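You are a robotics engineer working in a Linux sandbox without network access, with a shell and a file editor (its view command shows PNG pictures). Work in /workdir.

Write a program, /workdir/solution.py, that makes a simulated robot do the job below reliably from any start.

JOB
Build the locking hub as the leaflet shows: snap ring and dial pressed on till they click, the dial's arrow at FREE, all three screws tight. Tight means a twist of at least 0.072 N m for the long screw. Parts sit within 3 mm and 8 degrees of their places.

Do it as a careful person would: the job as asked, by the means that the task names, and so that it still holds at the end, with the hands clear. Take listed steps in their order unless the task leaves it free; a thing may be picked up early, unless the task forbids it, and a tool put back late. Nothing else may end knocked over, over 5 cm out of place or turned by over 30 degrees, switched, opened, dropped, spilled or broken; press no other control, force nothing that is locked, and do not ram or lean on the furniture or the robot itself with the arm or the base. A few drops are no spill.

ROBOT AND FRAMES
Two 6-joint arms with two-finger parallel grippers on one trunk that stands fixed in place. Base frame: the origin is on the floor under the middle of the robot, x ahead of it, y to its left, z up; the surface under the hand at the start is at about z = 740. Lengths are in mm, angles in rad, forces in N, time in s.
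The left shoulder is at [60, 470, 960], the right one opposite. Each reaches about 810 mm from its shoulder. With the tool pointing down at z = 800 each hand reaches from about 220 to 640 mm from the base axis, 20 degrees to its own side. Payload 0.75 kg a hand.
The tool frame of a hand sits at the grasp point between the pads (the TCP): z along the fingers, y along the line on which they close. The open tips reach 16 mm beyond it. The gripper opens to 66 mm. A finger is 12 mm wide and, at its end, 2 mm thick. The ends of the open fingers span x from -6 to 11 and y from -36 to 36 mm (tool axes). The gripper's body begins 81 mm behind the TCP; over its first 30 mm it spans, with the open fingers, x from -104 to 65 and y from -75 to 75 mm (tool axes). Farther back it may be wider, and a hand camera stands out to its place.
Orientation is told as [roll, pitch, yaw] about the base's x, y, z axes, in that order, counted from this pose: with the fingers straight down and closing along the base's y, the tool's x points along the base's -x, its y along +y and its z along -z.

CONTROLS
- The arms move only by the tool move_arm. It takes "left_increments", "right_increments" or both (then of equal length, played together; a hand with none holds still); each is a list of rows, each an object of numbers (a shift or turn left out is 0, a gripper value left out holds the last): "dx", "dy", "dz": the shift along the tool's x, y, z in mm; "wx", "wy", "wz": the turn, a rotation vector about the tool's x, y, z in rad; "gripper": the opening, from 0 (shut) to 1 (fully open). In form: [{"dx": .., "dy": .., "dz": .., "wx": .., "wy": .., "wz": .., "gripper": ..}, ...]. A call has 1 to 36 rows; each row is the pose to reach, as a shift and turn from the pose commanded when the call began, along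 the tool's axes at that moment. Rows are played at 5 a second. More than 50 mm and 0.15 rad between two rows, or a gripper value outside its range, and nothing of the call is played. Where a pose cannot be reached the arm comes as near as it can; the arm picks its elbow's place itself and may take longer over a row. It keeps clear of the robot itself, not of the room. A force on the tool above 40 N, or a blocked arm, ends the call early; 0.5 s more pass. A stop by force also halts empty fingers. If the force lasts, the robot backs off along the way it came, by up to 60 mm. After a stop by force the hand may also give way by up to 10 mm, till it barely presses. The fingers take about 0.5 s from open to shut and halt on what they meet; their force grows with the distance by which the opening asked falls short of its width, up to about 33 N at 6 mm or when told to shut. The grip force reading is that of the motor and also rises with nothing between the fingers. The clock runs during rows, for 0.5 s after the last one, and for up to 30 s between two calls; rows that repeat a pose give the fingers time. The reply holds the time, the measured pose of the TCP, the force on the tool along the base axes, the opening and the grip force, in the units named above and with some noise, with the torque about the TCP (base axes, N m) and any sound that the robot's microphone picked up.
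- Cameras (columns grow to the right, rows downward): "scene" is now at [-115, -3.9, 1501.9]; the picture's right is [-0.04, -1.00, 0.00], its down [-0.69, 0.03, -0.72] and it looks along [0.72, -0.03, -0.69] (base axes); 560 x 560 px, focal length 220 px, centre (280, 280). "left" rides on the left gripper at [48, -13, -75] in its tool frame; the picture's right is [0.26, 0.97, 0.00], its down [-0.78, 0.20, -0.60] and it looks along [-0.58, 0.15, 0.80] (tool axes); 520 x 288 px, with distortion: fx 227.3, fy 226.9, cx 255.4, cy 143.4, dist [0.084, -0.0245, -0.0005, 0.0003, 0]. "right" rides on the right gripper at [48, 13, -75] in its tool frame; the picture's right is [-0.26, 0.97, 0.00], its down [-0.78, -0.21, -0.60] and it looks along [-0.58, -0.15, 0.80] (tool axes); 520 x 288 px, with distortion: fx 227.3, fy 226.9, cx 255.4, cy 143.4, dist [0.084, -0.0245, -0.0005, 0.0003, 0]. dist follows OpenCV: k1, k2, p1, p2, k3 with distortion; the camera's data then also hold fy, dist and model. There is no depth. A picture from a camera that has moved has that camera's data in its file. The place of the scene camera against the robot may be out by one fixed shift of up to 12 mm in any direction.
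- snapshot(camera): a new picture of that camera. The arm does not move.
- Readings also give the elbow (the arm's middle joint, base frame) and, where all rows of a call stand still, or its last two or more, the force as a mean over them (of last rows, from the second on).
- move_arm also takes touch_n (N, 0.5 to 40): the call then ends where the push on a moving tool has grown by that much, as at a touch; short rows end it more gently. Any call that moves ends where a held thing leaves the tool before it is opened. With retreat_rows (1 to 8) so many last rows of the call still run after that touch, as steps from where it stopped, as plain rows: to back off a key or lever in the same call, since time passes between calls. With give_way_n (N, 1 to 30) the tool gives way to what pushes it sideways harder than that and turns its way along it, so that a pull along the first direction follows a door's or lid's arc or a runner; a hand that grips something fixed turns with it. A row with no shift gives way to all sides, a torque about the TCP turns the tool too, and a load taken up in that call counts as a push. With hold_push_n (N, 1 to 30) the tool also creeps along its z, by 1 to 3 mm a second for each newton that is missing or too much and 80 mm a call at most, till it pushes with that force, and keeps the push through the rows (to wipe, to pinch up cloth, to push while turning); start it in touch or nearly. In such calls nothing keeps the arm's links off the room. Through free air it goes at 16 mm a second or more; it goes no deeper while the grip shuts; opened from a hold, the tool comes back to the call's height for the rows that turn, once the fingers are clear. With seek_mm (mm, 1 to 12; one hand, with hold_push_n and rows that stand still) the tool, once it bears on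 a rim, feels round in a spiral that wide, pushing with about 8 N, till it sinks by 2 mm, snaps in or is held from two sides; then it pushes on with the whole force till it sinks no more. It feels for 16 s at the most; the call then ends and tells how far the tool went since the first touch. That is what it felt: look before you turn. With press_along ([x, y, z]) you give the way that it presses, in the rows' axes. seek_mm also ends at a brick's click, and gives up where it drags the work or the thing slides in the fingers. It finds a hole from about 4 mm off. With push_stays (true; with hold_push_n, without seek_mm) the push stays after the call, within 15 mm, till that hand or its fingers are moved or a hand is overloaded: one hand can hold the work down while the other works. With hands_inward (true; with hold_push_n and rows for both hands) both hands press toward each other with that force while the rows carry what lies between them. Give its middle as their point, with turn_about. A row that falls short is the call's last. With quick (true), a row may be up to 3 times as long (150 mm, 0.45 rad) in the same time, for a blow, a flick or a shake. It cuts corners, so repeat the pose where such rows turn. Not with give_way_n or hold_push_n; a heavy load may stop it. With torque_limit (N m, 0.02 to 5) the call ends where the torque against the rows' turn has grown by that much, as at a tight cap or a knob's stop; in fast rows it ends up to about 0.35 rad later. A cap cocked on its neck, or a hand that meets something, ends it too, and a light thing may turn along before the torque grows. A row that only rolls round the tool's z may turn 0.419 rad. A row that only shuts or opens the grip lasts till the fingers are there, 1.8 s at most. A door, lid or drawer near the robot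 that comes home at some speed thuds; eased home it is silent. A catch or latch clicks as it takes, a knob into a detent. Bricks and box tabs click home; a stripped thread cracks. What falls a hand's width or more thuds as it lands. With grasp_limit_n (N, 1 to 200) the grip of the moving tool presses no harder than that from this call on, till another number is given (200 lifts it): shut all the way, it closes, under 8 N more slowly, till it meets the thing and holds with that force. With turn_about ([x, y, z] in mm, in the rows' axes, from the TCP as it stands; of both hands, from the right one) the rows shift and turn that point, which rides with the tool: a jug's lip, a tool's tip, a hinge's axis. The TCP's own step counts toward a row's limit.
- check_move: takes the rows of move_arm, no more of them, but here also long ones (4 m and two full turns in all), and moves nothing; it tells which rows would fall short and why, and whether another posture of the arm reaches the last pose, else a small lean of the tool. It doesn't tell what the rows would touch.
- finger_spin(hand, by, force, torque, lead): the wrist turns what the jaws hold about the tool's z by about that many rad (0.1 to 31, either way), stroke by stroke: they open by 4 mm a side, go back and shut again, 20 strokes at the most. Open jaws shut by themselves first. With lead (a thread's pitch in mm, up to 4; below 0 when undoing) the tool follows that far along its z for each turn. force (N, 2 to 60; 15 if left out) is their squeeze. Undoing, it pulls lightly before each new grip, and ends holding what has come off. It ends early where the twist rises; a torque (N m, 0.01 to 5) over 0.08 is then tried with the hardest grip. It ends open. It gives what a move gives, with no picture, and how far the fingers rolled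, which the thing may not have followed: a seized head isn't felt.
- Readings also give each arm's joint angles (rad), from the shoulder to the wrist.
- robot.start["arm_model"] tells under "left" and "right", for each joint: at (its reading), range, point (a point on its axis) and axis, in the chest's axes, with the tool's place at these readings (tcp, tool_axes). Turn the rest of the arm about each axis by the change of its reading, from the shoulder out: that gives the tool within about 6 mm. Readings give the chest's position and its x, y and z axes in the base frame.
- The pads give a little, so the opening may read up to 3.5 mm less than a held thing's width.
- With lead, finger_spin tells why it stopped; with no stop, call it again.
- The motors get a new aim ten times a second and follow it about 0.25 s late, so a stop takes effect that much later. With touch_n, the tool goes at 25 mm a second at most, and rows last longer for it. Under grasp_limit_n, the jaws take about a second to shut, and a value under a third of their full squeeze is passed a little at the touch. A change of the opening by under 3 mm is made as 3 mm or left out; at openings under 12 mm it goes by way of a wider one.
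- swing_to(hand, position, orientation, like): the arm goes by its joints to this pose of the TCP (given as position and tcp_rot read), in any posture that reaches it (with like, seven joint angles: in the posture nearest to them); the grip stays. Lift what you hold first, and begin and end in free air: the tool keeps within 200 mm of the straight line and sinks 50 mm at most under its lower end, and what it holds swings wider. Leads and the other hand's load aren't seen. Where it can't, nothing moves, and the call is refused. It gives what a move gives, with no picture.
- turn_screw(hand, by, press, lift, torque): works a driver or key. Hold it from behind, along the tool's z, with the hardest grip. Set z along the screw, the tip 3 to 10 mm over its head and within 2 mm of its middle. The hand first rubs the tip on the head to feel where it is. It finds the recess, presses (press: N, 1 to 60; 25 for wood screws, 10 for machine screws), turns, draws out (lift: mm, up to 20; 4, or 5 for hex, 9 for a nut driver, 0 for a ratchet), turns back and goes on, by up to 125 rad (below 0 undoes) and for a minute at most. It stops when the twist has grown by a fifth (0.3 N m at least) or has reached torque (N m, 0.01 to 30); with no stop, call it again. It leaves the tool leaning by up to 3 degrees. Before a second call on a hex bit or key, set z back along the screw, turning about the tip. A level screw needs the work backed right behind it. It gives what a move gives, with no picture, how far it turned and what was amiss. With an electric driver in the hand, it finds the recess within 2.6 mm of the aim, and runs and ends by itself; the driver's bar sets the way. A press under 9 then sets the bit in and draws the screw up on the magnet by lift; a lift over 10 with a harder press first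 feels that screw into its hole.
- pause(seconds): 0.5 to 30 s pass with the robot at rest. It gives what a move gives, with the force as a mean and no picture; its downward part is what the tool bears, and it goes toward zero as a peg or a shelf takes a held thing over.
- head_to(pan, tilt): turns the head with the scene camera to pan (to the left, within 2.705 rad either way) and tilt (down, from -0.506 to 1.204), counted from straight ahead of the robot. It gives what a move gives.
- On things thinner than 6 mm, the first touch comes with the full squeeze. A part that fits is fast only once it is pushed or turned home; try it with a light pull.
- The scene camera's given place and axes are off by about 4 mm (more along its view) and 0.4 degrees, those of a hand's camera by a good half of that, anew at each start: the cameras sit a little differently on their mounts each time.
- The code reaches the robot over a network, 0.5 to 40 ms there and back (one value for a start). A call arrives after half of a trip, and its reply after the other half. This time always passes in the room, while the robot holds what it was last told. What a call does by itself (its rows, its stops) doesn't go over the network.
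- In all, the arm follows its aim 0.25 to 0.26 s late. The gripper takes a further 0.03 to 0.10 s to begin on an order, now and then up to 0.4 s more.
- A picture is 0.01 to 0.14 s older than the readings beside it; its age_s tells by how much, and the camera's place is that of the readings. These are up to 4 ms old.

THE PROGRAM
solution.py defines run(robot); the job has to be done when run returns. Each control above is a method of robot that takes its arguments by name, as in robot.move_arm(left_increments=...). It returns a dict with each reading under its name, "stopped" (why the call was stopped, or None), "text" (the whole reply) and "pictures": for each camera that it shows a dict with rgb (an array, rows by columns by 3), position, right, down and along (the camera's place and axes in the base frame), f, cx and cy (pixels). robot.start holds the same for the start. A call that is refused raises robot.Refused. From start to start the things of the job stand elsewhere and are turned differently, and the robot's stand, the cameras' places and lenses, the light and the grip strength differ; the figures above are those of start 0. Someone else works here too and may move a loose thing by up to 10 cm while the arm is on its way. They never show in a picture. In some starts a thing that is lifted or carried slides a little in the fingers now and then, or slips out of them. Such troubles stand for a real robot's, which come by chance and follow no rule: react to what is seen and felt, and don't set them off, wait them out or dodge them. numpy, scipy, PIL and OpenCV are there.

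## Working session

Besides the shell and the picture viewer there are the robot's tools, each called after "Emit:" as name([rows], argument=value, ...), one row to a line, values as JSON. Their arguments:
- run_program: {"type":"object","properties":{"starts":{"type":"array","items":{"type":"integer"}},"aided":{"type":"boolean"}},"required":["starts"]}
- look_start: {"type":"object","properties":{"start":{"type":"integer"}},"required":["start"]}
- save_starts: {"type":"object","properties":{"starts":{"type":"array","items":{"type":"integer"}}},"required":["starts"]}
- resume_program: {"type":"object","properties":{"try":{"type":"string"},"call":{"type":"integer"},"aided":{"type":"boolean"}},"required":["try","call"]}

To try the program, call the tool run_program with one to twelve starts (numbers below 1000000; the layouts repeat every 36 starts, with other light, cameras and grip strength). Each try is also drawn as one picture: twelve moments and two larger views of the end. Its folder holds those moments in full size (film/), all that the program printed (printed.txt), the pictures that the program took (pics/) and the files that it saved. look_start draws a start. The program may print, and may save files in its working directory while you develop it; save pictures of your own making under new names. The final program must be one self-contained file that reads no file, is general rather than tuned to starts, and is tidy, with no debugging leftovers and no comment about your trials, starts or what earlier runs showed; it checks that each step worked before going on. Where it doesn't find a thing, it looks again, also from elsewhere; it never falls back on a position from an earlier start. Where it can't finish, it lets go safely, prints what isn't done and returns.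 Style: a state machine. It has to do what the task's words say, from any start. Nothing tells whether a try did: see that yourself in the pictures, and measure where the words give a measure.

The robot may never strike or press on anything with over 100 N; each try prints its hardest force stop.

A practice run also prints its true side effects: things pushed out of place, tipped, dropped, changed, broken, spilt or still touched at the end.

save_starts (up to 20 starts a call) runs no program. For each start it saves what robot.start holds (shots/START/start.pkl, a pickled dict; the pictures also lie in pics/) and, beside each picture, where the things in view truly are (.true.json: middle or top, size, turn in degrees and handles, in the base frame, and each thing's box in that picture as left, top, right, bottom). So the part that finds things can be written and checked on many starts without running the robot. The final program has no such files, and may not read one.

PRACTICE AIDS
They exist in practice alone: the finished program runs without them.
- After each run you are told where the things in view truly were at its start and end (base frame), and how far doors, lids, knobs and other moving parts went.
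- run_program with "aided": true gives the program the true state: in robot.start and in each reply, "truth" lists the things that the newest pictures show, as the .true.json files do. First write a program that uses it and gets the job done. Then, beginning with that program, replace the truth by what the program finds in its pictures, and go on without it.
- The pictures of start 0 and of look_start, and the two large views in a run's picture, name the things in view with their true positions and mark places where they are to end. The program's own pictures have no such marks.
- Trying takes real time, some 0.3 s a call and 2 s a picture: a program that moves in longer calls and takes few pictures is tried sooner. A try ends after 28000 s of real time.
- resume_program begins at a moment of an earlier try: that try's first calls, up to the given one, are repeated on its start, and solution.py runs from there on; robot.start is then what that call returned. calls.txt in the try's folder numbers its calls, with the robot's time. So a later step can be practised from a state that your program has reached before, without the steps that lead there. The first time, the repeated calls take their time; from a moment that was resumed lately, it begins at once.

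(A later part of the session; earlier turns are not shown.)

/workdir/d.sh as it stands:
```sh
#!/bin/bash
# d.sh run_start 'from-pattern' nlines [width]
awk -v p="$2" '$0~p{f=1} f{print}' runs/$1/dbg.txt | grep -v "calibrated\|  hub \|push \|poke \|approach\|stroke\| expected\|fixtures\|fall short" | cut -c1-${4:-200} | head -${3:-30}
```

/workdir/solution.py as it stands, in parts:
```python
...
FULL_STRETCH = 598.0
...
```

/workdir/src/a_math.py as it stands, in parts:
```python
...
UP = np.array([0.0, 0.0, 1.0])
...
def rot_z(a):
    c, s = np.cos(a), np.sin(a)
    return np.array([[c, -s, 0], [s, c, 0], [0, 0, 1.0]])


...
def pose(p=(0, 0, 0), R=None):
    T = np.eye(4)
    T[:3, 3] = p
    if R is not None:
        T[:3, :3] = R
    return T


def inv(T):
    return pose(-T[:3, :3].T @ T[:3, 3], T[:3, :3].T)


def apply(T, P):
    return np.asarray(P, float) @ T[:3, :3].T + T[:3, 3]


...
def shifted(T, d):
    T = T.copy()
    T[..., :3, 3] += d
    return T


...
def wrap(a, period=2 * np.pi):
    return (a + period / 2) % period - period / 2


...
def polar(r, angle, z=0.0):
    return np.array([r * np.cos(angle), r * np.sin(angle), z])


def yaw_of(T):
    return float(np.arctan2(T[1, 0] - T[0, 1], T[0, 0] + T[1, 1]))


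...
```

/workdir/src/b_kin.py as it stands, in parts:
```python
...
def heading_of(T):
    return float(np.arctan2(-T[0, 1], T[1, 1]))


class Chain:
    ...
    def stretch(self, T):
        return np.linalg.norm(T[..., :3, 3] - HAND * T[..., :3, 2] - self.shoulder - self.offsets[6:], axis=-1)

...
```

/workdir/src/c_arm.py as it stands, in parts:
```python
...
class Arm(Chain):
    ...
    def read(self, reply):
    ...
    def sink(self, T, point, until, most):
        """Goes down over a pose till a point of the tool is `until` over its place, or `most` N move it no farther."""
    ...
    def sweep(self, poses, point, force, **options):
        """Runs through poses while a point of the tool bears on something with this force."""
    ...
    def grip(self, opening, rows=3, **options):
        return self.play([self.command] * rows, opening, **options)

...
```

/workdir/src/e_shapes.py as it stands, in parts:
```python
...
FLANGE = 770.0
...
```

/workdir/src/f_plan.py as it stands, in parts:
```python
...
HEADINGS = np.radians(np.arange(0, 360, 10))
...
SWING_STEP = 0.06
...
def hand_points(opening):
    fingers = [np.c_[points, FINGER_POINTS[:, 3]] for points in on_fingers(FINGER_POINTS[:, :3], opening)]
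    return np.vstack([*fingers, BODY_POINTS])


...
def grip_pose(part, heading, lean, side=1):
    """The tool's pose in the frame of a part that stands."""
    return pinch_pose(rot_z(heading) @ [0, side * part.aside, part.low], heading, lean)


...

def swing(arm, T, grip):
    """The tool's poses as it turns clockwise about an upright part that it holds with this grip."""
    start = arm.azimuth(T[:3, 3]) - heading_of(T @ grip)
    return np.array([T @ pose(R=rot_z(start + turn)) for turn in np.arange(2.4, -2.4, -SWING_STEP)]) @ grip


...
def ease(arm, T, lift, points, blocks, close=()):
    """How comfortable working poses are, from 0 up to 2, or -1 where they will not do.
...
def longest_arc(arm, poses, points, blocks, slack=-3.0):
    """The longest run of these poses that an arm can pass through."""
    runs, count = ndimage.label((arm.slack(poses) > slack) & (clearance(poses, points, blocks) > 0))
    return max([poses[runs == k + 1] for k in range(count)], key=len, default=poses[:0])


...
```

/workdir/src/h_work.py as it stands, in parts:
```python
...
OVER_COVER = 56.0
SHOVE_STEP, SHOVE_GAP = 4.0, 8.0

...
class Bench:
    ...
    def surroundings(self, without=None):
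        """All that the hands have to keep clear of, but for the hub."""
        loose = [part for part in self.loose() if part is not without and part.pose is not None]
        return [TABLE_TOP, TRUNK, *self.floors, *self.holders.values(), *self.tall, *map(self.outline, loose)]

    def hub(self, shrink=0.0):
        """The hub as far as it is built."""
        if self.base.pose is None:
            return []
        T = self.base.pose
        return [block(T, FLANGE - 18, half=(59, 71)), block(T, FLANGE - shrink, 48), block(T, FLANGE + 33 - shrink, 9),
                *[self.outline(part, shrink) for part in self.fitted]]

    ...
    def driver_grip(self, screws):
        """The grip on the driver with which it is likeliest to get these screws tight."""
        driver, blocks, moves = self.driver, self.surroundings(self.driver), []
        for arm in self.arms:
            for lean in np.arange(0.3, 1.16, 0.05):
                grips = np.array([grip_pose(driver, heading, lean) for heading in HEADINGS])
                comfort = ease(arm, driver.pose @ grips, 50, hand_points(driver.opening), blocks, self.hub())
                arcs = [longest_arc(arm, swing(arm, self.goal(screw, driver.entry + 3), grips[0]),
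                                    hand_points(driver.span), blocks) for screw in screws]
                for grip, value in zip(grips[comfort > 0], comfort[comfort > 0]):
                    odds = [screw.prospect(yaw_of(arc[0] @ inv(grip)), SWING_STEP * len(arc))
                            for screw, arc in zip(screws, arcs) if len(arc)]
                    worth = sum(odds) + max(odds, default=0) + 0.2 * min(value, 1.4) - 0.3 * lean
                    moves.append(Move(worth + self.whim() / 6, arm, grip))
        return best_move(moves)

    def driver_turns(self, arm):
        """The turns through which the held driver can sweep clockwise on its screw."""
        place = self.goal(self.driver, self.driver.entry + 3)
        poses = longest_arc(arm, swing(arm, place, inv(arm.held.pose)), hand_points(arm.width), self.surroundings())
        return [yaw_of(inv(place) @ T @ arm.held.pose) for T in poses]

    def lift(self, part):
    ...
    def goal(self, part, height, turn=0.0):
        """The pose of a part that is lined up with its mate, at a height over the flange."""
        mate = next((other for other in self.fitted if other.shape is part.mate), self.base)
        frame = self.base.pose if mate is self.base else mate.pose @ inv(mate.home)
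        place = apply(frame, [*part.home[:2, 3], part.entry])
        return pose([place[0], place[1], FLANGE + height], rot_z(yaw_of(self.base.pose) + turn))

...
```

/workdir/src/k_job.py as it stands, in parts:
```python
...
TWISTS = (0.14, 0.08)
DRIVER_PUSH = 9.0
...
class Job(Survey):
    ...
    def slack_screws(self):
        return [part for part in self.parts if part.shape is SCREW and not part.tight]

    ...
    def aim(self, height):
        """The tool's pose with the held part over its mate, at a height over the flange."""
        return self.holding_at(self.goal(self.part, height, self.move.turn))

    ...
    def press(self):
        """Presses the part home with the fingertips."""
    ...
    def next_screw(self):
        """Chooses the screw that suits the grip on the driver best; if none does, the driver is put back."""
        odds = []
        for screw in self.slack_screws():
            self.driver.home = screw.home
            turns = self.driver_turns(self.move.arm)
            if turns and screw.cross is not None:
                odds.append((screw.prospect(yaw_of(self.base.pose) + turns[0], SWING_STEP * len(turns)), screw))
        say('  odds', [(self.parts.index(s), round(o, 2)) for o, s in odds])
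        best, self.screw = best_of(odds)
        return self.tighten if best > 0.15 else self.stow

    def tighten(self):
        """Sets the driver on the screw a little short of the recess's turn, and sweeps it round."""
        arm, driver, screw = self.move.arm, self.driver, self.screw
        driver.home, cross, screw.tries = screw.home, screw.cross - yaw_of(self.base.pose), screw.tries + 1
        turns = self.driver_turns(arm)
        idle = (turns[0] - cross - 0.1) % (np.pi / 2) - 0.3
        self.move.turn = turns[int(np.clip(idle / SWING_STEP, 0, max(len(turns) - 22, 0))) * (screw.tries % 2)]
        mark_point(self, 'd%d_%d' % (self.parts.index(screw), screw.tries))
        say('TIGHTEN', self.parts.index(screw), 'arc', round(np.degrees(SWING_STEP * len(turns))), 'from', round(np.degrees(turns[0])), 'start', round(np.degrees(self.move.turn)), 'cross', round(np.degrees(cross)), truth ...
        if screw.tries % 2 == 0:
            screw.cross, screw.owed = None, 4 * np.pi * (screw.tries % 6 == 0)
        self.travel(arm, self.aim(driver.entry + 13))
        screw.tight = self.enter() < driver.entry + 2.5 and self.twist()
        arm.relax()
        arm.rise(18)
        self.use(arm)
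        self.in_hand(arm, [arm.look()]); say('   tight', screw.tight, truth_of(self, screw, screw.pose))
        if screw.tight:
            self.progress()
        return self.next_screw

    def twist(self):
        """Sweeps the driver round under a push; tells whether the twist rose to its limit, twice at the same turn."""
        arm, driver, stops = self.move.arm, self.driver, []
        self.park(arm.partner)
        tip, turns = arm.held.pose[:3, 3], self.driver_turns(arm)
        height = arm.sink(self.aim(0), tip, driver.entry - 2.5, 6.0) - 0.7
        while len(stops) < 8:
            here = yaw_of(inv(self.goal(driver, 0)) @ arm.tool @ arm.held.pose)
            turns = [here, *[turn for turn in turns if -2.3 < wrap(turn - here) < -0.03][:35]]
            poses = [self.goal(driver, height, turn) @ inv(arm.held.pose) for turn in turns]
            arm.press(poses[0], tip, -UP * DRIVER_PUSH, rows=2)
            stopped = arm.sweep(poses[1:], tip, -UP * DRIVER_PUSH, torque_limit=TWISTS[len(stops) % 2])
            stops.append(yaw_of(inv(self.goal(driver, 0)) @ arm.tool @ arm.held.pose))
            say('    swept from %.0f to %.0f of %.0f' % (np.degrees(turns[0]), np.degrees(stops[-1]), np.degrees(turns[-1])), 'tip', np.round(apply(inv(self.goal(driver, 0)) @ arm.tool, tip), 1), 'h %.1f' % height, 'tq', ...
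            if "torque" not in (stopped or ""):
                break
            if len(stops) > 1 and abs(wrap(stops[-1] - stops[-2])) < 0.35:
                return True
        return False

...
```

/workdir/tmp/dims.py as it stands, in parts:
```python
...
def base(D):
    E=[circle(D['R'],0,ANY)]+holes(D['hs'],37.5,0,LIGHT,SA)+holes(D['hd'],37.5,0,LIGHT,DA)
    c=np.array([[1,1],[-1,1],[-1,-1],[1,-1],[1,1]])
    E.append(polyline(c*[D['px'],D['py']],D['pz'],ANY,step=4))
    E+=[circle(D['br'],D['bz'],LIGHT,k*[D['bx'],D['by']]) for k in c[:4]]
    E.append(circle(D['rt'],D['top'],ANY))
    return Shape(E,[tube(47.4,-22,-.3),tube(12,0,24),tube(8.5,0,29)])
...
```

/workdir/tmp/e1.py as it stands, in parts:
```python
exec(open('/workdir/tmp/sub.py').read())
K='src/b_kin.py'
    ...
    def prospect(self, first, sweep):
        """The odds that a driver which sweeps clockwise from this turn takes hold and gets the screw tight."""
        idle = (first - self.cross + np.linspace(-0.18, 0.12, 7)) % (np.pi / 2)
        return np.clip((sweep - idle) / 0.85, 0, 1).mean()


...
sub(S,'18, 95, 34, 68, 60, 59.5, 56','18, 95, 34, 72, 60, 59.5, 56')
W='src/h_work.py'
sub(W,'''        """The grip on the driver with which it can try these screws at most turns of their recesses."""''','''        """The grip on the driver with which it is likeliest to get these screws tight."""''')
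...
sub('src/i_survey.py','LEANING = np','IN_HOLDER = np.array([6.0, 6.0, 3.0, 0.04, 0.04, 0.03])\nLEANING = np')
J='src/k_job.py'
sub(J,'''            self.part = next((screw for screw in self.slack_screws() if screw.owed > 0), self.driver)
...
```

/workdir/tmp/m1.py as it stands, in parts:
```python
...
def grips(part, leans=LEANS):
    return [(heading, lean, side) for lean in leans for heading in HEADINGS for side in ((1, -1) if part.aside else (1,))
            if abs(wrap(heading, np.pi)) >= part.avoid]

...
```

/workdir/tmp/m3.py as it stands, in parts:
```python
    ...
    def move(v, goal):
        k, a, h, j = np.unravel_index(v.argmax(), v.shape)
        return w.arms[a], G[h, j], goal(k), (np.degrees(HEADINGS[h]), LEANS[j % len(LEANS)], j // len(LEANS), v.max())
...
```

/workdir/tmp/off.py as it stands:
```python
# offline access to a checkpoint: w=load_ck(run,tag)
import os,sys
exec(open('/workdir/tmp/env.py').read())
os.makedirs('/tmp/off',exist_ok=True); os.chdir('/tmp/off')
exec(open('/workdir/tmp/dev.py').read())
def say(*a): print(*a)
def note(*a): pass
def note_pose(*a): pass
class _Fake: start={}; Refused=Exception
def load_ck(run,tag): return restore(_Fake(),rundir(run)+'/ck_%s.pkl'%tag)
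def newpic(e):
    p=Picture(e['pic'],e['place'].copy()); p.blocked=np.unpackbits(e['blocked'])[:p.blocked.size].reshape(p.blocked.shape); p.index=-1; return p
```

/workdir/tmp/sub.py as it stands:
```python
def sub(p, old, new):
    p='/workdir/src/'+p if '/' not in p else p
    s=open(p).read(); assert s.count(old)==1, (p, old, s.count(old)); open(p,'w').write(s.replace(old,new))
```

```bash
cd /workdir; export OMP_NUM_THREADS=1 OPENBLAS_NUM_THREADS=1; cat > tmp/e2.py <<'E'
exec(open('/workdir/tmp/sub.py').read())
F='src/f_plan.py'; W='src/h_work.py'; J='src/k_job.py'
sub(F,'''def swing(arm, T, grip):
    """The tool's poses as it turns clockwise about an upright part that it holds with this grip."""
    start = arm.azimuth(T[:3, 3]) - heading_of(T @ grip)
    return np.array([T @ pose(R=rot_z(start + turn)) for turn in np.arange(2.4, -2.4, -SWING_STEP)]) @ grip
''','''def swing(arm, T, grip, give=0.0):
    """The tool's poses as it turns clockwise about a part that it holds upright, or tipped by up to `give` to reach."""
    azimuth = arm.azimuth(T[:3, 3])
    turns = azimuth - heading_of(T @ grip) + np.arange(2.4, -2.4, -SWING_STEP)
    places = np.array([T @ pose(R=rot_z(turn)) for turn in turns])
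    tips = np.clip((arm.stretch(places @ grip) - FULL_STRETCH) / 180.0, 0, give)
    places[:, :3, :3] = Rotation.from_rotvec(np.outer(tips, polar(1.0, azimuth - np.pi / 2))).as_matrix() @ places[:, :3, :3]
    return places @ grip
''')
sub(W,'''driver.entry + 3), grips[0]),
''','''driver.entry), grips[0], DRIVER_TIP),
''')
sub(W,'''    def driver_turns(self, arm):
        """The turns through which the held driver can sweep clockwise on its screw."""
        place = self.goal(self.driver, self.driver.entry + 3)
        poses = longest_arc(arm, swing(arm, place, inv(arm.held.pose)), hand_points(arm.width), self.surroundings())
        return [yaw_of(inv(place) @ T @ arm.held.pose) for T in poses]
''','''    def driver_arc(self, arm):
        """The tool's poses with which the held driver can sweep clockwise on its screw, and the driver's turn at each."""
        poses = swing(arm, self.goal(self.driver, self.driver.entry), inv(arm.held.pose), DRIVER_TIP)
        poses = longest_arc(arm, poses, hand_points(arm.width), self.surroundings())
        return poses, np.array([yaw_of(T @ arm.held.pose) for T in poses])
''')
sub(W,'SHOVE_STEP, ','DRIVER_TIP = 0.05\nSHOVE_STEP, ')
sub(J,'''            turns = self.driver_turns(self.move.arm)
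            if turns and screw.cross is not None:
                odds.append((screw.prospect(yaw_of(self.base.pose) + turns[0], SWING_STEP * len(turns)), screw))
''','''            _, turns = self.driver_arc(self.move.arm)
            if len(turns) and screw.cross is not None:
                odds.append((screw.prospect(turns[0], SWING_STEP * len(turns)), screw))
''')
sub(J,'''        driver.home, cross, screw.tries = screw.home, screw.cross - yaw_of(self.base.pose), screw.tries + 1
        turns = self.driver_turns(arm)
        idle = (turns[0] - cross - 0.1) % (np.pi / 2) - 0.3
        self.move.turn = turns[int(np.clip(idle / SWING_STEP, 0, max(len(turns) - 22, 0))) * (screw.tries % 2)]
''','''        driver.home, screw.tries = screw.home, screw.tries + 1
        _, turns = self.driver_arc(arm)
        idle = ((turns[0] - screw.cross - 0.1) % (np.pi / 2) - 0.3) * (screw.tries % 2)
        self.move.turn = turns[int(np.clip(idle / SWING_STEP, 0, max(len(turns) - 22, 0)))] - yaw_of(self.base.pose)
''')
sub(J,"'start', round(np.degrees(self.move.turn)), 'cross', round(np.degrees(cross))","'start', round(np.degrees(self.move.turn + yaw_of(self.base.pose))), 'cross', round(np.degrees(screw.cross))")
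sub(J,'''        tip, turns = arm.held.pose[:3, 3], self.driver_turns(arm)
        height = arm.sink(self.aim(0), tip, driver.entry - 2.5, 6.0) - 0.7
        while len(stops) < 8:
            here = yaw_of(inv(self.goal(driver, 0)) @ arm.tool @ arm.held.pose)
            turns = [here, *[turn for turn in turns if -2.3 < wrap(turn - here) < -0.03][:35]]
            poses = [self.goal(driver, height, turn) @ inv(arm.held.pose) for turn in turns]
            arm.press(poses[0], tip, -UP * DRIVER_PUSH, rows=2)
            stopped = arm.sweep(poses[1:], tip, -UP * DRIVER_PUSH, torque_limit=TWISTS[len(stops) % 2])
            stops.append(yaw_of(inv(self.goal(driver, 0)) @ arm.tool @ arm.held.pose))
            say('    swept from %.0f to %.0f of %.0f' % (np.degrees(turns[0]), np.degrees(stops[-1]), np.degrees(turns[-1])), 'tip', np.round(apply(inv(self.goal(driver, 0)) @ arm.tool, tip), 1), 'h %.1f' % height,''','''        tip, (poses, turns) = arm.held.pose[:3, 3], self.driver_arc(arm)
        poses = shifted(poses, UP * (arm.sink(self.aim(driver.entry), tip, -2.5, 6.0) - 0.7))
        while len(stops) < 8 and len(poses):
            here = yaw_of(arm.tool @ arm.held.pose)
            ahead = poses[abs(wrap(turns - here)).argmin():][:36]
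            arm.press(ahead[0], tip, -UP * DRIVER_PUSH, rows=2)
            stopped = arm.sweep(ahead[1:], tip, -UP * DRIVER_PUSH, torque_limit=TWISTS[len(stops) % 2])
            stops.append(yaw_of(arm.tool @ arm.held.pose))
            say('    swept from %.0f to %.0f of %.0f' % (np.degrees(here), np.degrees(stops[-1]), np.degrees(turns[-1])), 'tip', np.round(apply(inv(self.goal(driver, 0)) @ arm.tool, tip), 1), 'h %.1f' % (apply(ahead[0], tip)[2] - FLANGE),''')
E
python3 tmp/e2.py; head -15 src/a_math.py; sed -n 55,66p src/a_math.py; cat > tmp/t7.py <<'E'
exec(open('/workdir/tmp/off.py').read())
def say(*a): pass
for r in sys.argv[1:]:
    w=load_ck('055_start'+r,'c13'); d=w.driver; d.low=72
    arm=w.arms[1]; blocks=w.surroundings(d)
    print(r,w.base.pose[:2,3].round(),'driver',d.pose[:3,3].round())
    for give in (0,0.05):
      out=[]
      for lean in np.arange(0.6,1.16,0.1):
        g=grip_pose(d,0,lean); grips = np.array([grip_pose(d, heading, lean) for heading in HEADINGS])
        comfort = ease(arm, d.pose @ grips, 50, hand_points(d.opening), blocks, w.hub())
        out.append('%.1f:%s/%d'%(lean,','.join('%d'%np.degrees(SWING_STEP*len(longest_arc(arm,swing(arm,w.goal(s,60),g,give),hand_points(d.span),blocks))) for s in w.slack_screws()),10*(comfort>0).sum()))
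      print('  ',*out)
E
python3 tmp/t7.py 39 40 41 42 43 45 46 50 53 72 74
```

```text
from itertools import product

import cv2
import numpy as np
from scipy import ndimage
from scipy.optimize import least_squares
from scipy.spatial.distance import cdist
from scipy.spatial.transform import Rotation

UP = np.array([0.0, 0.0, 1.0])
TABLE = 740.0


# ---------------------------------------------------------------- geometry

def carry(T, P):
    """Points in each of many poses."""
    return np.einsum("...ij,pj->...pi", T[..., :3, :3], P[:, :3]) + T[..., None, :3, 3]


def shifted(T, d):
    T = T.copy()
    T[..., :3, 3] += d
    return T


def twist(x):
39 [503. -16.] driver [ 607. -247.  745.]
   0.6:96,120,161/180 0.7:106,127,161/180 0.8:113,134,161/160 0.9:120,134,75/160 1.0:55,61,75/140 1.1:58,65,79/140
   0.6:113,134,175/180 0.7:120,140,175/180 0.8:127,140,175/160 0.9:127,140,79/160 1.0:58,65,79/140 1.1:61,68,79/140
40 [497. -17.] driver [ 553. -338.  750.]
   0.6:103,127,168/250 0.7:113,134,168/220 0.8:120,134,168/220 0.9:61,61,75/220 1.0:55,58,75/200 1.1:58,65,79/180
   0.6:120,140,182/250 0.7:127,140,178/220 0.8:127,147,175/220 0.9:65,65,79/220 1.0:58,61,79/200 1.1:58,68,82/180
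41 [498. -10.] driver [ 623. -217.  748.]
   0.6:92,113,158/150 0.7:106,123,161/160 0.8:113,127,161/140 0.9:120,134,72/130 1.0:51,58,72/130 1.1:58,65,75/130
   0.6:106,127,168/150 0.7:116,134,168/160 0.8:120,140,168/140 0.9:127,140,75/130 1.0:55,61,75/130 1.1:58,65,79/130
42 [548.  34.] driver [ 601. -279.  745.]
   0.6:0,0,92/190 0.7:0,55,103/180 0.8:44,72,113/170 0.9:65,85,116/160 1.0:72,92,51/150 1.1:34,41,58/140
   0.6:0,51,106/190 0.7:37,72,113/180 0.8:65,85,120/170 0.9:75,92,127/160 1.0:85,99,55/150 1.1:37,44,58/140
43 [491. 136.] driver [ 645. -152.  745.]
   0.6:0,0,17/100 0.7:0,0,58/110 0.8:0,0,79/110 0.9:0,30,85/100 1.0:37,51,41/100 1.1:51,27,41/110
   0.6:0,0,51/100 0.7:0,0,79/110 0.8:0,24,85/110 0.9:30,51,96/100 1.0:51,65,44/100 1.1:58,30,44/110
45 [546.  26.] driver [ 634. -292.  746.]
   0.6:0,37,99/160 0.7:27,65,113/160 0.8:58,82,120/140 0.9:72,92,123/140 1.0:79,44,55/140 1.1:34,44,58/120
   0.6:0,65,113/160 0.7:51,82,120/160 0.8:72,92,127/140 0.9:82,99,130/140 1.0:89,48,58/140 1.1:37,44,61/120
46 [503.  89.] driver [ 565. -269.  749.]
   0.6:0,0,79/230 0.7:0,24,92/200 0.8:30,58,99/200 0.9:51,72,106/190 1.0:65,79,51/160 1.1:34,37,55/160
   0.6:0,0,92/230 0.7:17,51,106/200 0.8:51,72,113/200 0.9:65,79,120/190 1.0:79,85,55/160 1.1:41,41,55/160
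50 [492.  86.] driver [ 478. -187.  748.]
   0.6:0,0,85/260 0.7:0,44,99/230 0.8:44,65,110/220 0.9:65,79,113/210 1.0:72,85,51/200 1.1:30,37,51/180
   0.6:0,34,106/260 0.7:37,65,113/230 0.8:65,79,120/220 0.9:79,85,120/210 1.0:85,92,55/200 1.1:34,41,55/180
53 [444. -65.] driver [ 578. -251.  745.]
   0.6:171,192,240/200 0.7:171,189,230/180 0.8:171,189,106/160 0.9:79,85,99/180 1.0:79,85,103/170 1.1:79,82,96/140
   0.6:182,206,257/200 0.7:182,202,244/180 0.8:182,195,113/160 0.9:82,89,106/180 1.0:82,89,106/170 1.1:82,85,99/140
72 [495. -66.] driver [ 605. -360.  746.]
   0.6:134,158,199/210 0.7:140,161,195/190 0.8:140,161,96/180 0.9:68,72,85/180 1.0:65,72,89/170 1.1:68,75,85/150
   0.6:147,171,213/210 0.7:151,168,206/190 0.8:151,168,99/180 0.9:72,75,89/180 1.0:68,75,92/170 1.1:72,79,89/150
74 [445.  88.] driver [515. -90. 747.]
   0.6:27,51,113/170 0.7:65,79,123/170 0.8:79,92,127/150 0.9:89,99,134/160 1.0:96,48,58/140 1.1:41,44,65/130
   0.6:58,75,127/170 0.7:79,92,134/170 0.8:92,99,140/150 0.9:99,106,140/160 1.0:103,51,61/140 1.1:44,48,65/130
```

```bash
cd /workdir; ./d.sh 055_start37 '== c3' 62 200
```

```text
== c3 call 375 t 468 real 956
PLAN drive gear left worth 2.27 at [277. 480. 748.] tilt 0.43 lean 0.00 heading 91 turn 0 None False t 468
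  first pic 89 score 0.64 [ 0.6  1.  -0.4  0.1 -1.9 -0.3] TRUE 278 482 z737..776 yaw 214 tilt 24
  second pic 90 score [0.65 0.71] [-0.5 -0.5  0.9  0.   1.8  1.4] [277.24 480.32 748.02]
  miss [ 0.41  0.17 -0.96]
  width 37.0 force 31.6
  hand pics [91] part [0.7] hub [] w 37.0 slid [ 0.1 -0.1  0.3  0.5 -0.1  0.4]
== h3 call 391 t 493 real 980
  [393] STOPPED: stopped in row 7 (left hand): the held thing left the tool; the commanded pose is now the measured one
TROUBLE Trouble the hand was stopped on its way in insert setbacks 0 t 495
 sought drive gear 0.61 0 (array([298., 487., 744.]), 31) TRUE 294 492 z740..778 yaw -73 tilt 90
PLAN drive gear left worth 1.94 at [298. 487. 750.] tilt 0.55 lean 0.28 heading 4 turn 0 None False t 581
  first pic 124 score 0.36 [ -3.2   8.9  -4.9  -6.8   2.6 -24.4] TRUE 294 492 z740..778 yaw -73 tilt 90
TROUBLE Trouble the drive gear is not where it was in close_in setbacks 1 t 603
 sought drive gear 0.60 0 None 
  inspect pics [158, 159] part [0.57 0.22] hub [0.89 0.84] off [-0.7 -1.7  0.6 -7.7  0.3 -3. ] TRUE 294 492 z740..778 yaw -73 tilt 90
== n3 call 612 t 714 real 1241
== c4 call 612 t 714 real 1241
PLAN snap ring left worth 2.30 at [314. 309. 764.] tilt 0.00 lean 0.00 heading 177 turn 0 None False t 714
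  first pic 160 score 0.77 [ 1.7  0.6  4.1  0.  -0.   0. ] TRUE 316 308 z764..770 yaw 1 tilt 0
  second pic 161 score [0.77 0.8 ] [ 0.1 -0.2 -0.4  0.  -0.1  0.5] [315.88 309.7  767.7 ]
  miss [ 0.82 -0.56 -0.11]
  width 27.1 force 32.0
  hand pics [162] part [0.89] hub [] w 27.1 slid [-0.2  0.2 -0.8 -0.   0.2 -0. ]
== h4 call 627 t 742 real 1268
  hand pics [164, 165] part [0.56 0.62] hub [0.87 0.9 ] w 27.1 slid [-0.1  0.  -0.6 -0.2 -1.4 -0. ]
    off [ 1.9  0.8 44.1  0.  -1.3 -0.1] cams [ 0.5  0.   0.1  0.2  0.1 -0. ] [ 0.4  0.4  0.4  0.  -0.   0. ] TRUE 446 136 z812..818 yaw -7 tilt 1
  hand pics [166, 167] part [0.68 0.53] hub [0.85 0.92] w 27.1 slid [-0.1 -0.1 -0.3 -0.2 -1.1  0. ]
    off [ 0.6  0.4 28.9 -0.2 -1.4 -0.2] cams [ 0.4 -0.1 -0.2  0.  -0.1  0. ] [-0.6 -0.3 -0.7 -0.   0.   0. ] TRUE 445 135 z797..804 yaw -7 tilt 1
== i4 call 645 t 766 real 1304
  inspect pics [168, 169] part [0.77 0.89] hub [0.9 0.9] off [ 0.5 -0.2  2.1 -1.3 -3.3 -0. ] TRUE 445 135 z796..802 yaw -6 tilt 0
== n4 call 652 t 771 real 1312
  JUDGE not seated [ 0.5 -0.2  2.1 -1.3 -3.3 -0. ]
  [662] TEXT: heard: snap
  inspect pics [170, 171] part [0.72 0.87] hub [0.88 0.9 ] off [ 0.8 -0.   1.3 -1.4 -2.2  0. ] TRUE 445 135 z795..801 yaw -7 tilt 0
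== n4 call 668 t 791 real 1336
== c5 call 668 t 791 real 1336
PLAN return spring left worth 2.30 at [485. 463. 740.] tilt 0.01 lean 0.00 heading -43 turn 0 None False t 791
  first pic 172 score 0.90 [0.9 0.9 0.1 0.2 0.  0. ] TRUE 487 460 z740..766 yaw 163 tilt 0
  second pic 173 score [0.9  0.89] [-0.4 -0.3  0.  -0.2 -0.2 -0.1] [485.35 463.41 740.32]
  miss [-0.28 -0.33 -0.8 ]
  width 48.5 force 8.7
  hand pics [174] part [0.71] hub [] w 48.5 slid [ 0.4 -0.2 -0.9 -0.1 -0.6  0. ]
== h5 call 682 t 813 real 1359
  hand pics [176, 177] part [0.71 0.88] hub [0.76 0.91] w 48.5 slid [-0.  -0.   0.1 -0.5 -0.1  0. ]
    off [ 0.7  0.8 36.2 -0.2  0.2  0.2] cams [ 0.1  0.1 -0.1  0.1  0.3 -0. ] [ 0.   0.5  0.3 -0.  -0.   0. ] TRUE 445 136 z805..832 yaw 167 tilt 1
  hand pics [178, 179] part [0.7  0.83] hub [0.74 0.9 ] w 48.5 slid [ 0.1 -0.  -0.2  0.4 -0.  -0. ]
    off [ 0.5 -0.3 22.   0.9 -0.6  0.1] cams [-0.  -0.   0.1  0.1 -0.   0. ] [-0.2  0.  -0.1  0.  -0.  -0. ] TRUE 445 135 z791..818 yaw 167 tilt 1
== i5 call 702 t 841 real 1402
  inspect pics [180, 181] part [0.91 0.8 ] hub [0.83 0.91] off [ 0.4 -0.5  1.2 -0.9 -1.6 -0. ] TRUE 445 135 z770..796 yaw 167 tilt 0
== n5 call 709 t 846 real 1414
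== c6 call 709 t 846 real 1414
PLAN hub body left worth 2.30 at [346.   7. 740.] tilt 0.00 lean 0.00 heading -29 turn 0 None False t 846
  first pic 182 score 0.73 [-0.6  0.6  0.5  0.4  0.6 -0.4] TRUE 346 5 z740..774 yaw -79 tilt 0
  second pic 183 score [0.77 0.83] [ 0.6 -1.   0.8 -0.3 -0.6  0.4] [346.08   6.91 741.45]
  miss [-0.84 -0.07 -1.08]
  width 14.7 force 31.9
  hand pics [184] part [0.78] hub [] w 14.7 slid [ 0.7  0.1 -0.1 -0.1 -0.4 -0.3]
== h6 call 726 t 872 real 1443
  hand pics [186, 187] part [0.78 0.65] hub [0.77 0.8 ] w 14.7 slid [-0.1 -0.2 -0.1 -0.3  0.1 -0.2]
    off [-1.2  0.2 25.5 -0.6  0.4 -0.1] cams [-0.1  0.1 -0.4 -0.  -0.1 -0. ] [ 0.4  0.2  0.3 -0.  -0.   0. ] TRUE 444 135 z795..830 yaw 0 tilt 0
  hand pics [188, 189] part [0.8  0.64] hub [0.82 0.82] w 14.7 slid [ 0.   0.2  0.   0.3 -0.1 -0. ]
```

```bash
cd /workdir; python3 - <<'E'
import glob,re,collections,numpy as np
D=collections.defaultdict(list)
for f in sorted(glob.glob('runs/05[35]_*/dbg.txt')):
    name=None; L=open(f).read().split('\n')
    for i,l in enumerate(L):
        m=re.match(r'PLAN (.*?) (left|right) worth',l)
        if m: name=m[1]
        m=re.match(r'  inspect pics \[(\d+).*? part \[(.*?)\]',l)
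        if m:
            s=[float(x) for x in m[2].split()]; ok=L[i+2].startswith('== c')
            D[name].append((min(s),max(s),ok,f[5:16],m[1]))
        if 'left the tool' in l and not L[i+1].startswith('    turn'):
            nxt=[x for x in L[i:i+14] if 'TRUE' in x][:1]
            print('SLIP',f[5:16],name,'|',L[i-1][:40],'|',l[:40],'|',nxt[0][nxt[0].index('TRUE'):] if nxt else '')
for k,v in D.items():
    v=sorted(x for x in v if x[2]); print(k,len(v),[(a,b,c[9:],p) for a,b,_,c,p in v[:4]])
E
```

```text
SLIP 053_start10 bronze thrust washer | == h2 call 297 t 356 real 771 |   [299] STOPPED: stopped in row 11 (left | 
SLIP 053_start9/ hub cover |   width 38.4 force 27.6 |   [583] STOPPED: stopped in row 5 (right | TRUE 654 -133 z740..760 yaw 177 tilt 0
SLIP 055_start37 drive gear | == h3 call 391 t 493 real 980 |   [393] STOPPED: stopped in row 7 (left  | 
SLIP 055_start37 clutch ring |   width 58.4 force 31.5 |   [763] STOPPED: stopped in row 4 (left  | TRUE 301 -123 z740..754 yaw 161 tilt 0
SLIP 055_start37 clutch ring | TROUBLE Trouble the hand did not come up |   [764] STOPPED: stopped in row 1 (left  | TRUE 301 -123 z740..754 yaw 161 tilt 0
SLIP 055_start37 long screw |   width 7.8 force 31.9 |   [1086] STOPPED: stopped in row 5 (left | 
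SLIP 055_start40 hub cover |   width 37.8 force 32.8 |   [631] STOPPED: stopped in row 4 (right | TRUE 612 -17 z740..760 yaw 73 tilt 0
SLIP 055_start40 hub cover |   width 37.4 force 32.6 |   [756] STOPPED: stopped in row 7 (right | TRUE 603 -37 z740..760 yaw 72 tilt 0
SLIP 055_start40 hub cover |   width 37.8 force 32.5 |   [884] STOPPED: stopped in row 8 (right | TRUE 598 -52 z740..760 yaw 70 tilt 0
SLIP 055_start40 hub cover |   width 37.8 force 33.3 |   [906] STOPPED: stopped in row 7 (right | TRUE 598 -53 z740..760 yaw 73 tilt 0
SLIP 055_start41 hub cover |   width 38.2 force 30.2 |   [728] STOPPED: stopped in row 12 (righ | TRUE 620 -117 z740..760 yaw -38 tilt 0
SLIP 055_start41 hub cover |   width 38.2 force 30.6 |   [749] STOPPED: stopped in row 15 (righ | TRUE 596 -134 z740..760 yaw -54 tilt 0
SLIP 055_start45 hub cover |   width 36.7 force 32.9 |   [590] STOPPED: stopped in row 11 (righ | TRUE 610 -108 z740..760 yaw 170 tilt 0
SLIP 055_start45 hub cover |   hand pics [186] part [0.72] hub [] w 3 |   [717] STOPPED: stopped in row 8 (right | TRUE 609 -99 z740..760 yaw 189 tilt 0
SLIP 055_start46 hub cover |   width 38.1 force 32.0 |   [716] STOPPED: stopped in row 7 (right | TRUE 597 1 z740..760 yaw 1 tilt 0
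SLIP 055_start53 hub cover |   width 38.0 force 26.8 |   [587] STOPPED: stopped in row 7 (right | TRUE 569 -48 z740..760 yaw 42 tilt 0
dowel pin 46 [(0.47, 1.0, '10', '71'), (0.52, 0.96, '36', '59'), (0.53, 0.95, '72', '61'), (0.53, 1.0, '7/', '71')]
bronze thrust washer 21 [(0.86, 0.94, '72', '91'), (0.87, 0.91, '17', '83'), (0.88, 0.93, '39', '81'), (0.89, 0.9, '6/', '85')]
drive gear 21 [(0.22, 0.57, '37', '158'), (0.55, 0.73, '72', '101'), (0.62, 0.81, '5/', '101'), (0.64, 0.67, '45', '91')]
snap ring 20 [(0.59, 0.82, '3/', '103'), (0.68, 0.9, '1/', '107'), (0.71, 0.84, '40', '103'), (0.72, 0.87, '37', '170')]
return spring 20 [(0.64, 0.94, '39', '113'), (0.69, 0.91, '53', '117'), (0.7, 0.86, '72', '123'), (0.7, 0.98, '45', '113')]
hub body 20 [(0.48, 0.88, '4/', '129'), (0.57, 0.88, '14', '149'), (0.57, 0.88, '6/', '127'), (0.58, 0.89, '39', '123')]
clutch ring 20 [(0.62, 0.84, '37', '234'), (0.66, 0.87, '45', '137'), (0.67, 0.82, '17', '139'), (0.68, 0.77, '74', '202')]
nylon cam 20 [(0.44, 0.94, '17', '149'), (0.51, 0.93, '53', '147'), (0.59, 0.88, '43', '171'), (0.63, 0.93, '72', '153')]
hub cover 17 [(0.64, 0.87, '7/', '194'), (0.65, 0.81, '1/', '167'), (0.7, 0.83, '46', '236'), (0.7, 0.85, '39', '161')]
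hub dial 12 [(0.61, 0.91, '39', '267'), (0.62, 0.77, '45', '374'), (0.63, 0.84, '6/', '179'), (0.66, 0.88, '1/', '183')]
long screw 33 [(0.47, 0.65, '72', '175'), (0.47, 0.67, '40', '324'), (0.51, 0.51, '45', '243'), (0.52, 0.58, '42', '212')]
```

```bash
cd /workdir; cat src/i_survey.py
```

```text
# ---------------------------------------------------------------- finding things

FAR_VIEWS = [(0.0, 0.0, 210), (-0.8, 0.3, 210), (0.8, 0.3, 210), (0.0, 0.45, 300)]
NEAR_VIEWS = [(0.0, 0.6, 150), (-0.8, 0.3, 150), (0.8, 0.3, 150)]
OVERLOOKS = [(200, 560, 0.25), (200, 490, 0.8), (200, 350, 0.25), (200, 210, 0.25), (200, 70, 0.8), (200, 70, 0.25),
             (330, 70, -0.3), (400, 140, -0.3), (470, 210, -0.3), (470, 140, 0.8), (470, 280, 0.8), (470, 350, -0.3),
             (470, 420, -0.3), (470, 490, -0.3), (330, 490, -0.3), (330, 350, -0.3)]
CELL = 3.0
TILE = 20
GRID = np.stack(np.meshgrid(np.arange(170, 900, CELL), np.arange(-760, 760, CELL), TABLE, indexing="ij"), -1)[:, :, 0]
FAR_OFF = np.array([1.5, 1.5, 1.5, 0.006, 0.006, 0.006])
RESTING = np.array([6.0, 6.0, 3.0, 0.012, 0.012, 0.15])
IN_HOLDER = np.array([6.0, 6.0, 3.0, 0.04, 0.04, 0.03])
LEANING = np.array([6.0, 6.0, 4.0, 0.1, 0.1, 0.15])
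TILTS = [rot_exp(polar(tilt, a)) for tilt in (0.22, 0.48) for a in np.arange(8) * np.pi / 4]


def view_worth(picture, P):
    """How well a picture shows these points: best from near and from above, and not at all if they are hidden."""
    ray = picture.pose[:3, 3] - P
    distance = np.linalg.norm(ray, axis=-1)
    return picture.clear(picture.project(P)) * (ray[..., 2] / distance) * np.minimum(300.0 / distance, 1.3) ** 2


def best_views(pictures, P, count=3, hiding=()):
    """The few pictures that show some points best and well; one at least."""
    views = []
    for picture in pictures:
        worth = view_worth(picture, P)
        for other in hiding if worth.any() else ():
            worth = worth * (1 - 0.7 * other.shape.hides(P, picture.pose[:3, 3]))
        views.append((-worth.mean() * (worth > 0).mean() * (worth.max() > 0.15), picture))
    return ranked(views)[:np.clip(sum(cost < -0.03 for cost, _ in views), 1, count)]


def table_colour(pictures, middle):
    """The commonest colour of the table round a point, as one camera sees it."""
    P = GRID[::4, ::4][np.linalg.norm((GRID[::4, ::4] - middle) / [200, 450, 1e3], np.inf, -1) < 1]
    worth = np.array([view_worth(picture, P) for picture in pictures])
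    tones = np.array([sample(picture.tones, picture.project(P[None]))[0] for picture in pictures])
    tones = tones[worth.argmax(0), np.arange(len(P))][worth.max(0) > 0.2]
    alike = cdist(*[tones - 0.8 * (tones @ LIGHT)[:, None]] * 2) < 4.0
    return np.median(tones[alike[alike.sum(1).argmax()]], 0)


def table_maps(pictures, middle):
    """Tells for the grid where it has the colour of the table round a point, where that of wood, and where edges show.

    From here on, the pictures' tones count from the table's.
    """
    usual = {side: table_colour([picture for picture in pictures if picture.side == side], middle) for side in ("left", "right")}
    worth = np.array([view_worth(picture, GRID) for picture in pictures])
    good, votes = worth > np.maximum(0.5 * worth.max(0), 0.08), 0.0
    for picture, counts in zip(pictures, good):
        picture.tones -= usual[picture.side]
        change = ndimage.gaussian_filter(picture.tones, (0.8, 0.8, 0))
        light = change @ LIGHT
        alike = np.linalg.norm(change - light[..., None], axis=-1) < 5.5
        alike &= abs(light - np.median(np.append(light[alike], 0))) < 30.0
        edgy = np.hypot(*picture.slopes).max(-1) * (picture.blocked == 0) > 3.0
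        marks = np.float32(np.dstack([alike, change @ BLUE < -28.0, ndimage.maximum_filter(edgy, 9)]))
        votes = votes + counts * np.moveaxis(sample(marks, picture.project(GRID)), -1, 0)
    return votes > np.array([0.6, 0.6, 0.45])[:, None, None] * good.sum(0)


def table_margin(bare):
    """How far the grid's points lie inside the table's edge."""
    patches, _ = ndimage.label(ndimage.binary_opening(bare, iterations=4))
    largest = patches == np.bincount(patches[patches > 0]).argmax()
    inside = cv2.fillConvexPoly(np.zeros(bare.shape, np.uint8), cv2.convexHull(cv2.findNonZero(np.uint8(largest))), 1)
    return CELL * ndimage.distance_transform_edt(np.pad(inside, 1))[1:-1, 1:-1]


def footprint(mask, half, turns, allowed):
    """The pose of the rectangle on the table that a mask over the grid fills best, with none of it round about."""
    ticks = np.arange(-int(norm(half) / CELL) - 5, int(norm(half) / CELL) + 6) * CELL
    P, found = np.stack(np.meshgrid(ticks, ticks, -1e3, indexing="ij"), -1)[:, :, 0], []
    for turn in turns:
        depth = gaps(P, [block(pose(R=rot_z(turn)), 0.0, half=half)])[..., 0]
        inside, outside = (depth > -25) & (depth < -2), (depth > 2) & (depth < 12)
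        value = allowed * cv2.filter2D(mask.astype(np.float32), -1, inside / inside.sum() - outside / outside.sum())
        found.append((-value.max(), pose(GRID.reshape(-1, 3)[value.argmax()], rot_z(turn))))
    return ranked(found)[0]


def likely_places(shape, attitudes, pictures, floor, wanted, count):
    """The poses over the wanted points of the grid at which a shape's outline lies best on the pictures' edges."""
    value = np.zeros((len(attitudes), 3, *wanted.shape))
    for row, column in product(range(0, wanted.shape[0], TILE), range(0, wanted.shape[1], TILE)):
        tile = np.s_[row:row + TILE, column:column + TILE]
        P = floor[tile][wanted[tile]]
        for (j, picture), (k, A) in product(enumerate(best_views(pictures, P) if len(P) else []), enumerate(attitudes)):
            value[k, j][tile][wanted[tile]] = agreement(shape, picture, shifted(A, P.mean(0)), P - P.mean(0))
    value = np.sort(ndimage.maximum_filter(value, (1, 1, 3, 3)) + 0.1 * value, 1)
    value = 0.65 * value[:, 2] + 0.35 * value[:, 1]
    best = value.max(0) * wanted
    tops = np.argwhere((best == ndimage.maximum_filter(best, 9)) & (best > 0.15))
    return ranked((-best[i, j], shifted(attitudes[value[:, i, j].argmax()], floor[i, j])) for i, j in tops)[:count]


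def rod_bonus(fit, rod):
    """What adds to a rod's score: lying, it is not of wood and its edges end with it; a pin that stands is dark."""
    views = {view: view.pose @ fit.between(view, rod) for view in fit.poses if isinstance(view, Picture)}
    axis = np.arange(3, 24, 3)[None, :, None] * UP
    tones = np.array([np.median(sample(view.tones, view.project(apply(T, axis)))[0], 0) for view, T in views.items()])
    if lying(fit.poses[rod]):
        length = rod.shape.tubes[0, 5] + 4.0
        onward = np.mean([agreement(rod.shape, view, T, np.outer([-length, length], T[:3, 2])) for view, T in views.items()], 0)
        return -0.25 * np.mean(tones @ BLUE < -15.0) - max(onward.max() - 0.12, 0)
    return (rod.shape is PIN) * (0.35 * np.mean(abs(tones @ LIGHT + 52.0) < 16.0) - 0.2)


def confirm(shape, pictures, guesses, span, sigmas, period=0.0, hiding=()):
    """The score and the pose of a shape near some guesses, by the pictures that show that place best."""
    outline, count = shape.outline(1e3 * UP + 300.0), 5 if shape is PIN else 3
    views, found = best_views(pictures, apply(guesses[0], outline[::5, :3]), count, hiding), []
    for start in spots(shape, views[:1], guesses, span, sigmas, period, 3 + len(guesses) // 4, hiding)[:4] + guesses[:1]:
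        thing = Thing(shape, start)
        doubts = {thing: doubt(sigmas, thing, pose(start[:3, 3])), **{view: doubt(FAR_OFF, view, start) for view in views}}
        fit = Fit([thing], views, doubts, (4, 2), hiding=hiding)
        found.append((fit.score(least=0.4 * count * len(outline)) + rod_bonus(fit, thing), fit.poses[thing]))
    return best_of(found)


class Survey(Bench):
    """Finds the base, the parts and what they stand on, in pictures from the hands' cameras."""

    def __init__(self, robot):
        super().__init__(robot)
        self.area, self.stores = None, {}

    def overlook(self, arm, x, y, heading=0.25):
        """A picture from high over a place on the arm's side of the table; after a setback, from a little elsewhere."""
        T = pose([x + abs(120 * self.whim()), -arm.sign * (y + abs(200 * self.whim())), 965], tool_axes(heading * arm.sign, 0))
        self.use(arm)
        self.travel(arm, arm.leant(T, arm.mount[:3, 3]), OPENING)
        return arm.look(arm.partner)

    def find_base(self):
        """Looks for the base from over the table, from one place after another; tells which arm saw it."""
        for (x, y), arm in product(((220, 130), (360, 130), (300, 320)), self.arms):
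            picture = self.overlook(arm, x, y)
            guesses = [pose([x + 210, -arm.sign * (y - 110), FLANGE], rot_z(turn)) for turn in (0, 0.09, -0.09)]
            score, found = spot(BASE, [picture], guesses, 160, [15, 15, 15, 0.07, 0.07, 0.1], tries=10)
            say('base pic', picture.index, 'score %.2f' % score, untwist(found) * DEG)
            if score > SEEN:
                self.base.pose, self.sightings = pose([*found[:2, 3], FLANGE], rot_z(yaw_of(found))), []
                return arm
        raise Trouble("the base is not found")

    def gauge(self, arm, wishes, base_doubt=1e-3):
        """Measures an arm's errors by looking at the base from several sides."""
        self.use(arm)
        for wish in wishes:
            known = any(hand is arm for hand, *_ in self.sightings)
            views = [(abs(np.array([turn, lean, distance]) - wish) @ [1, 2, 0.012] + self.whim(), T)
                     for distance in range(150, 331, 30)
                     for turn, lean, T in viewpoints(arm, self.base.pose[:3, 3], distance, self.blocks())]
            self.travel(arm, ranked(views), OPENING)
            span, sigmas = (16, [6, 6, 6, 0.04, 0.04, 0.04]) if known else (60, [20, 20, 15, 0.08, 0.08, 0.1])
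            self.locate(arm, arm.look(), arm.q, span, sigmas)
            self.calibrate(base_doubt)
        if sum(hand is arm for hand, *_ in self.sightings) < 3:
            raise Trouble("the base is not seen well")

    def survey(self):
        """Looks over the whole table, and finds what stands on it."""
        for arm in self.arms:
            arm.set_trim(np.eye(4))
        pictures = [self.overlook(arm, *place) for arm in self.arms for place in OVERLOOKS]
        bare, wood, edgy = table_maps(pictures, self.base.pose[:3, 3])
        if not self.find_fixtures(pictures, bare, wood) and not self.floors:
            raise Trouble("the board and the screws' holder are not found")
        self.find_parts(pictures, edgy)

    def find_fixtures(self, pictures, bare, wood):
        """Finds the table's edge, the board, the screws' holder and the leaflet; tells whether it did."""
        margin, turns, sigmas = table_margin(bare), np.arange(-1.55, 1.6, 0.05), [10, 10, 2, 0.005, 0.005, 0.05]
        guess = footprint(wood & (margin > 0), (75, 100), turns, margin > 50)
        first, board = best_of(confirm(BOARD, pictures, [guess @ pose(R=rot_z(turn))], 16, sigmas) for turn in (0, np.pi))
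        beside = gaps(GRID, [block(board, FLANGE, half=(75, 100))])[..., 0] > 10
        guess = footprint(wood & beside & (margin > 0), (30, 70), turns, margin > 50)
        second, holder = confirm(HOLDER, pictures, [guess @ pose(R=rot_z(turn)) for turn in (0, 0.08, -0.08)], 25, sigmas)
        behind = (margin > 0) & (GRID[..., 0] > self.base.pose[0, 3] + 150)
        leaflet = footprint(~bare, (96, 210), np.arange(-0.5, 0.51, 0.04), behind)
        say('fixtures %.2f %.2f' % (first, second), *[np.r_[T[:3, 3], np.degrees(yaw_of(T))] for T in (board, holder, leaflet)])
        self.found = board, holder, leaflet
        if min(first, second) < SEEN:
            return False
        board, holder = (pose([*T[:2, 3], TABLE], rot_z(yaw_of(T))) for T in (board, holder))
        self.stores = {WASHER: [board @ pose([-35, 10, 24])], SNAP_RING: [board @ pose([-40, -60, 24])],
                       PIN: [board @ pose([x, 69.6, 12]) for x in (-35.4, 35.4)],
                       SCREW: [holder @ pose([0, y, 12]) for y in (-40, 0, 40)]}
        self.floors = [block(board, TABLE + 12, half=(75, 100)), block(board @ pose([0, 70, 0]), TABLE + 18, half=(50, 14)),
                       block(self.stores[WASHER][0], TABLE + 24, 11), block(self.stores[SNAP_RING][0], TABLE + 24, 8),
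                       block(holder, TABLE + 12, half=(30, 70))]
        self.holders[SCREW] = block(holder, TABLE + 52, half=(15, 60))
        self.tall = [block(leaflet, TABLE + 53 * (k + 1), half=(105 - 17 * k, 230)) for k in range(5)]
        self.area, sparse = (margin > 10) & (GRID[..., 0] < 780), np.s_[::5, ::5]
        self.tabletop, self.margin = GRID[sparse][self.area[sparse]], margin[sparse][self.area[sparse]]
        return True

    def others(self, part):
        """What a part cannot stand in the midst of."""
        known = [other for other in (*self.parts, self.driver) if other.pose is not None and other is not part]
        holders = [holder for shape, holder in self.holders.items() if shape is not part.shape]
        return [block(self.base.pose, FLANGE + 33, 14), *self.tall, *holders, *map(self.outline, known)]

    def possible(self, part, T):
        hull = part.hull(T)
        if lying(T) and gaps(hull.mean(0), self.grounds()[1:]).min() < 1.5:
            return False
        on_hub = part.dropped and hull[:, 2].min() > FLANGE - 3
        return on_hub or gaps(np.r_[hull.mean(0)[:2], TABLE], self.others(part)).min() > 0.4 * part.radius

    def in_store(self, part, T):
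        return any(norm((T - store)[:3, 3]) < 9 and not lying(T) for store in self.stores.get(part.shape, []))

    def credit(self, part, T):
        """What adds to the score of a part's pose: that its store is there, less the times that it was doubted there."""
        return 0.15 * self.in_store(part, T) - 0.12 * sum(norm((part.hull(T).mean(0) - place)[:2]) < 10 for place in part.doubted)

    def weigh_up(self, part, pictures, guesses, floor):
        """The scores and the poses of a part near some guesses. Beside a step, it may lean on that."""
        hiding = [Clutter(self.blocks(part))]
        found = [confirm(part.shape, pictures, [T], 9, LEANING if part.leans(T) else RESTING, part.period, hiding) for T in guesses]
        found = [(score + self.credit(part, T), T) for score, T in found if self.possible(part, T)]
        for k, T in enumerate(ranked((-score, T) for score, T in found if score > 0.18)[:4]):
            place = part.hull(T).mean(0)
            heights = floor[np.hypot(*(floor - place)[..., :2].T).T < part.radius + 22][:, 2]
            if np.ptp(heights) > 0 and not part.rod and (k == 0 or best_of(found)[0] < SURE):
                guesses = [part.laid(R, [*place[:2], heights.min()]) for R in TILTS]
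                score, S = confirm(part.shape, pictures, guesses, 15, LEANING, part.period, hiding)
                found += [(score - 0.04, S)] * bool(part.leans(S) and self.possible(part, S))
        return found

    def seek_on_hub(self, part, pictures):
        """The scores and the poses of a part that may have fallen on the hub."""
        axes = part.attitudes()[-1] if part.rod else [np.eye(3), *TILTS]
        places = [self.base.pose[:3, 3] + UP * height for height in np.arange(part.entry, max(part.entry - 30, -3), -7.0)]
        return [confirm(part.shape, pictures, [part.laid(R, place) for R in axes], 48, LEANING, part.period) for place in places]

    def follow_lead(self, part):
        """Takes a part to be at the next place at which it may have been seen."""
        part.leads = [T for T in part.leads if self.possible(part, T)]
        part.pose = part.leads.pop(0) if part.leads else None
        if part is self.driver and part.pose is not None:
            self.holders[DRIVER] = block(part.pose, TABLE + 40, 36)

    def doubt_place(self, part, gone=False):
        """Lets the other places at which a part may have been seen have their turn, and this one last or not at all."""
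        part.doubted += [part.hull(part.pose).mean(0)] * part.rod
        if part.leads or gone:
            part.leads += [part.pose] * (not gone)
            self.follow_lead(part)

    def find_parts(self, pictures, edgy):
        """Finds each loose part: where it was, or else, the large ones first, in its store or anywhere on the table."""
        grounds, to_edge = self.grounds(), CELL * ndimage.distance_transform_edt(~edgy)
        floor = GRID + UP * np.where(gaps(GRID - UP, grounds) < 0, grounds[:, 6] - TABLE, 0).max(-1, keepdims=True)
        for part in self.loose():
            score, T = best_of(self.weigh_up(part, pictures, [] if part.pose is None else [part.pose], floor))
            if part.pose is not None: say(' expected', part.name, '%.2f' % score); part.score = score
            part.pose = T if score > SEEN else None
        for part in sorted((part for part in self.loose() if part.pose is None), key=lambda part: -part.radius):
            wanted = self.area & (to_edge < part.radius) & (gaps(GRID, self.others(part)).min(-1) > 0.5 * part.radius)
            found = self.weigh_up(part, pictures, self.stores.get(part.shape, []), floor)
            for axes in part.attitudes():
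                if best_of(found)[0] < SURE:
                    attitudes = [part.laid(R, np.zeros(3)) for R in axes]
                    places = likely_places(part.shape, attitudes, pictures, floor, wanted, 6 + len(axes))
                    found += self.weigh_up(part, pictures, places, floor)
            if part.dropped and best_of(found)[0] < SURE:
                found += self.seek_on_hub(part, pictures)
            part.leads, least = [], max(UNSEEN, best_of(found)[0] - 0.25)
            for T in ranked((-score, T) for score, T in found if score > least):
                if len(part.leads) < 5 and all(norm((T - lead)[:2, 3]) > 12 for lead in part.leads):
                    part.leads.append(T)
            if best_of(found)[0] > SEEN:
                self.follow_lead(part)
            part.score = best_of(found)[0]; say(' sought', part.name, '%.2f' % part.score, len(part.leads), None if part.pose is None else (np.round(part.pose[:3, 3]), round(np.degrees(tilt_of(part.pose)))), '' if part.pose is None else truth_of(self, part, part.pose))
        for part in self.loose():
            if part.pose is None:
                self.follow_lead(part)
```

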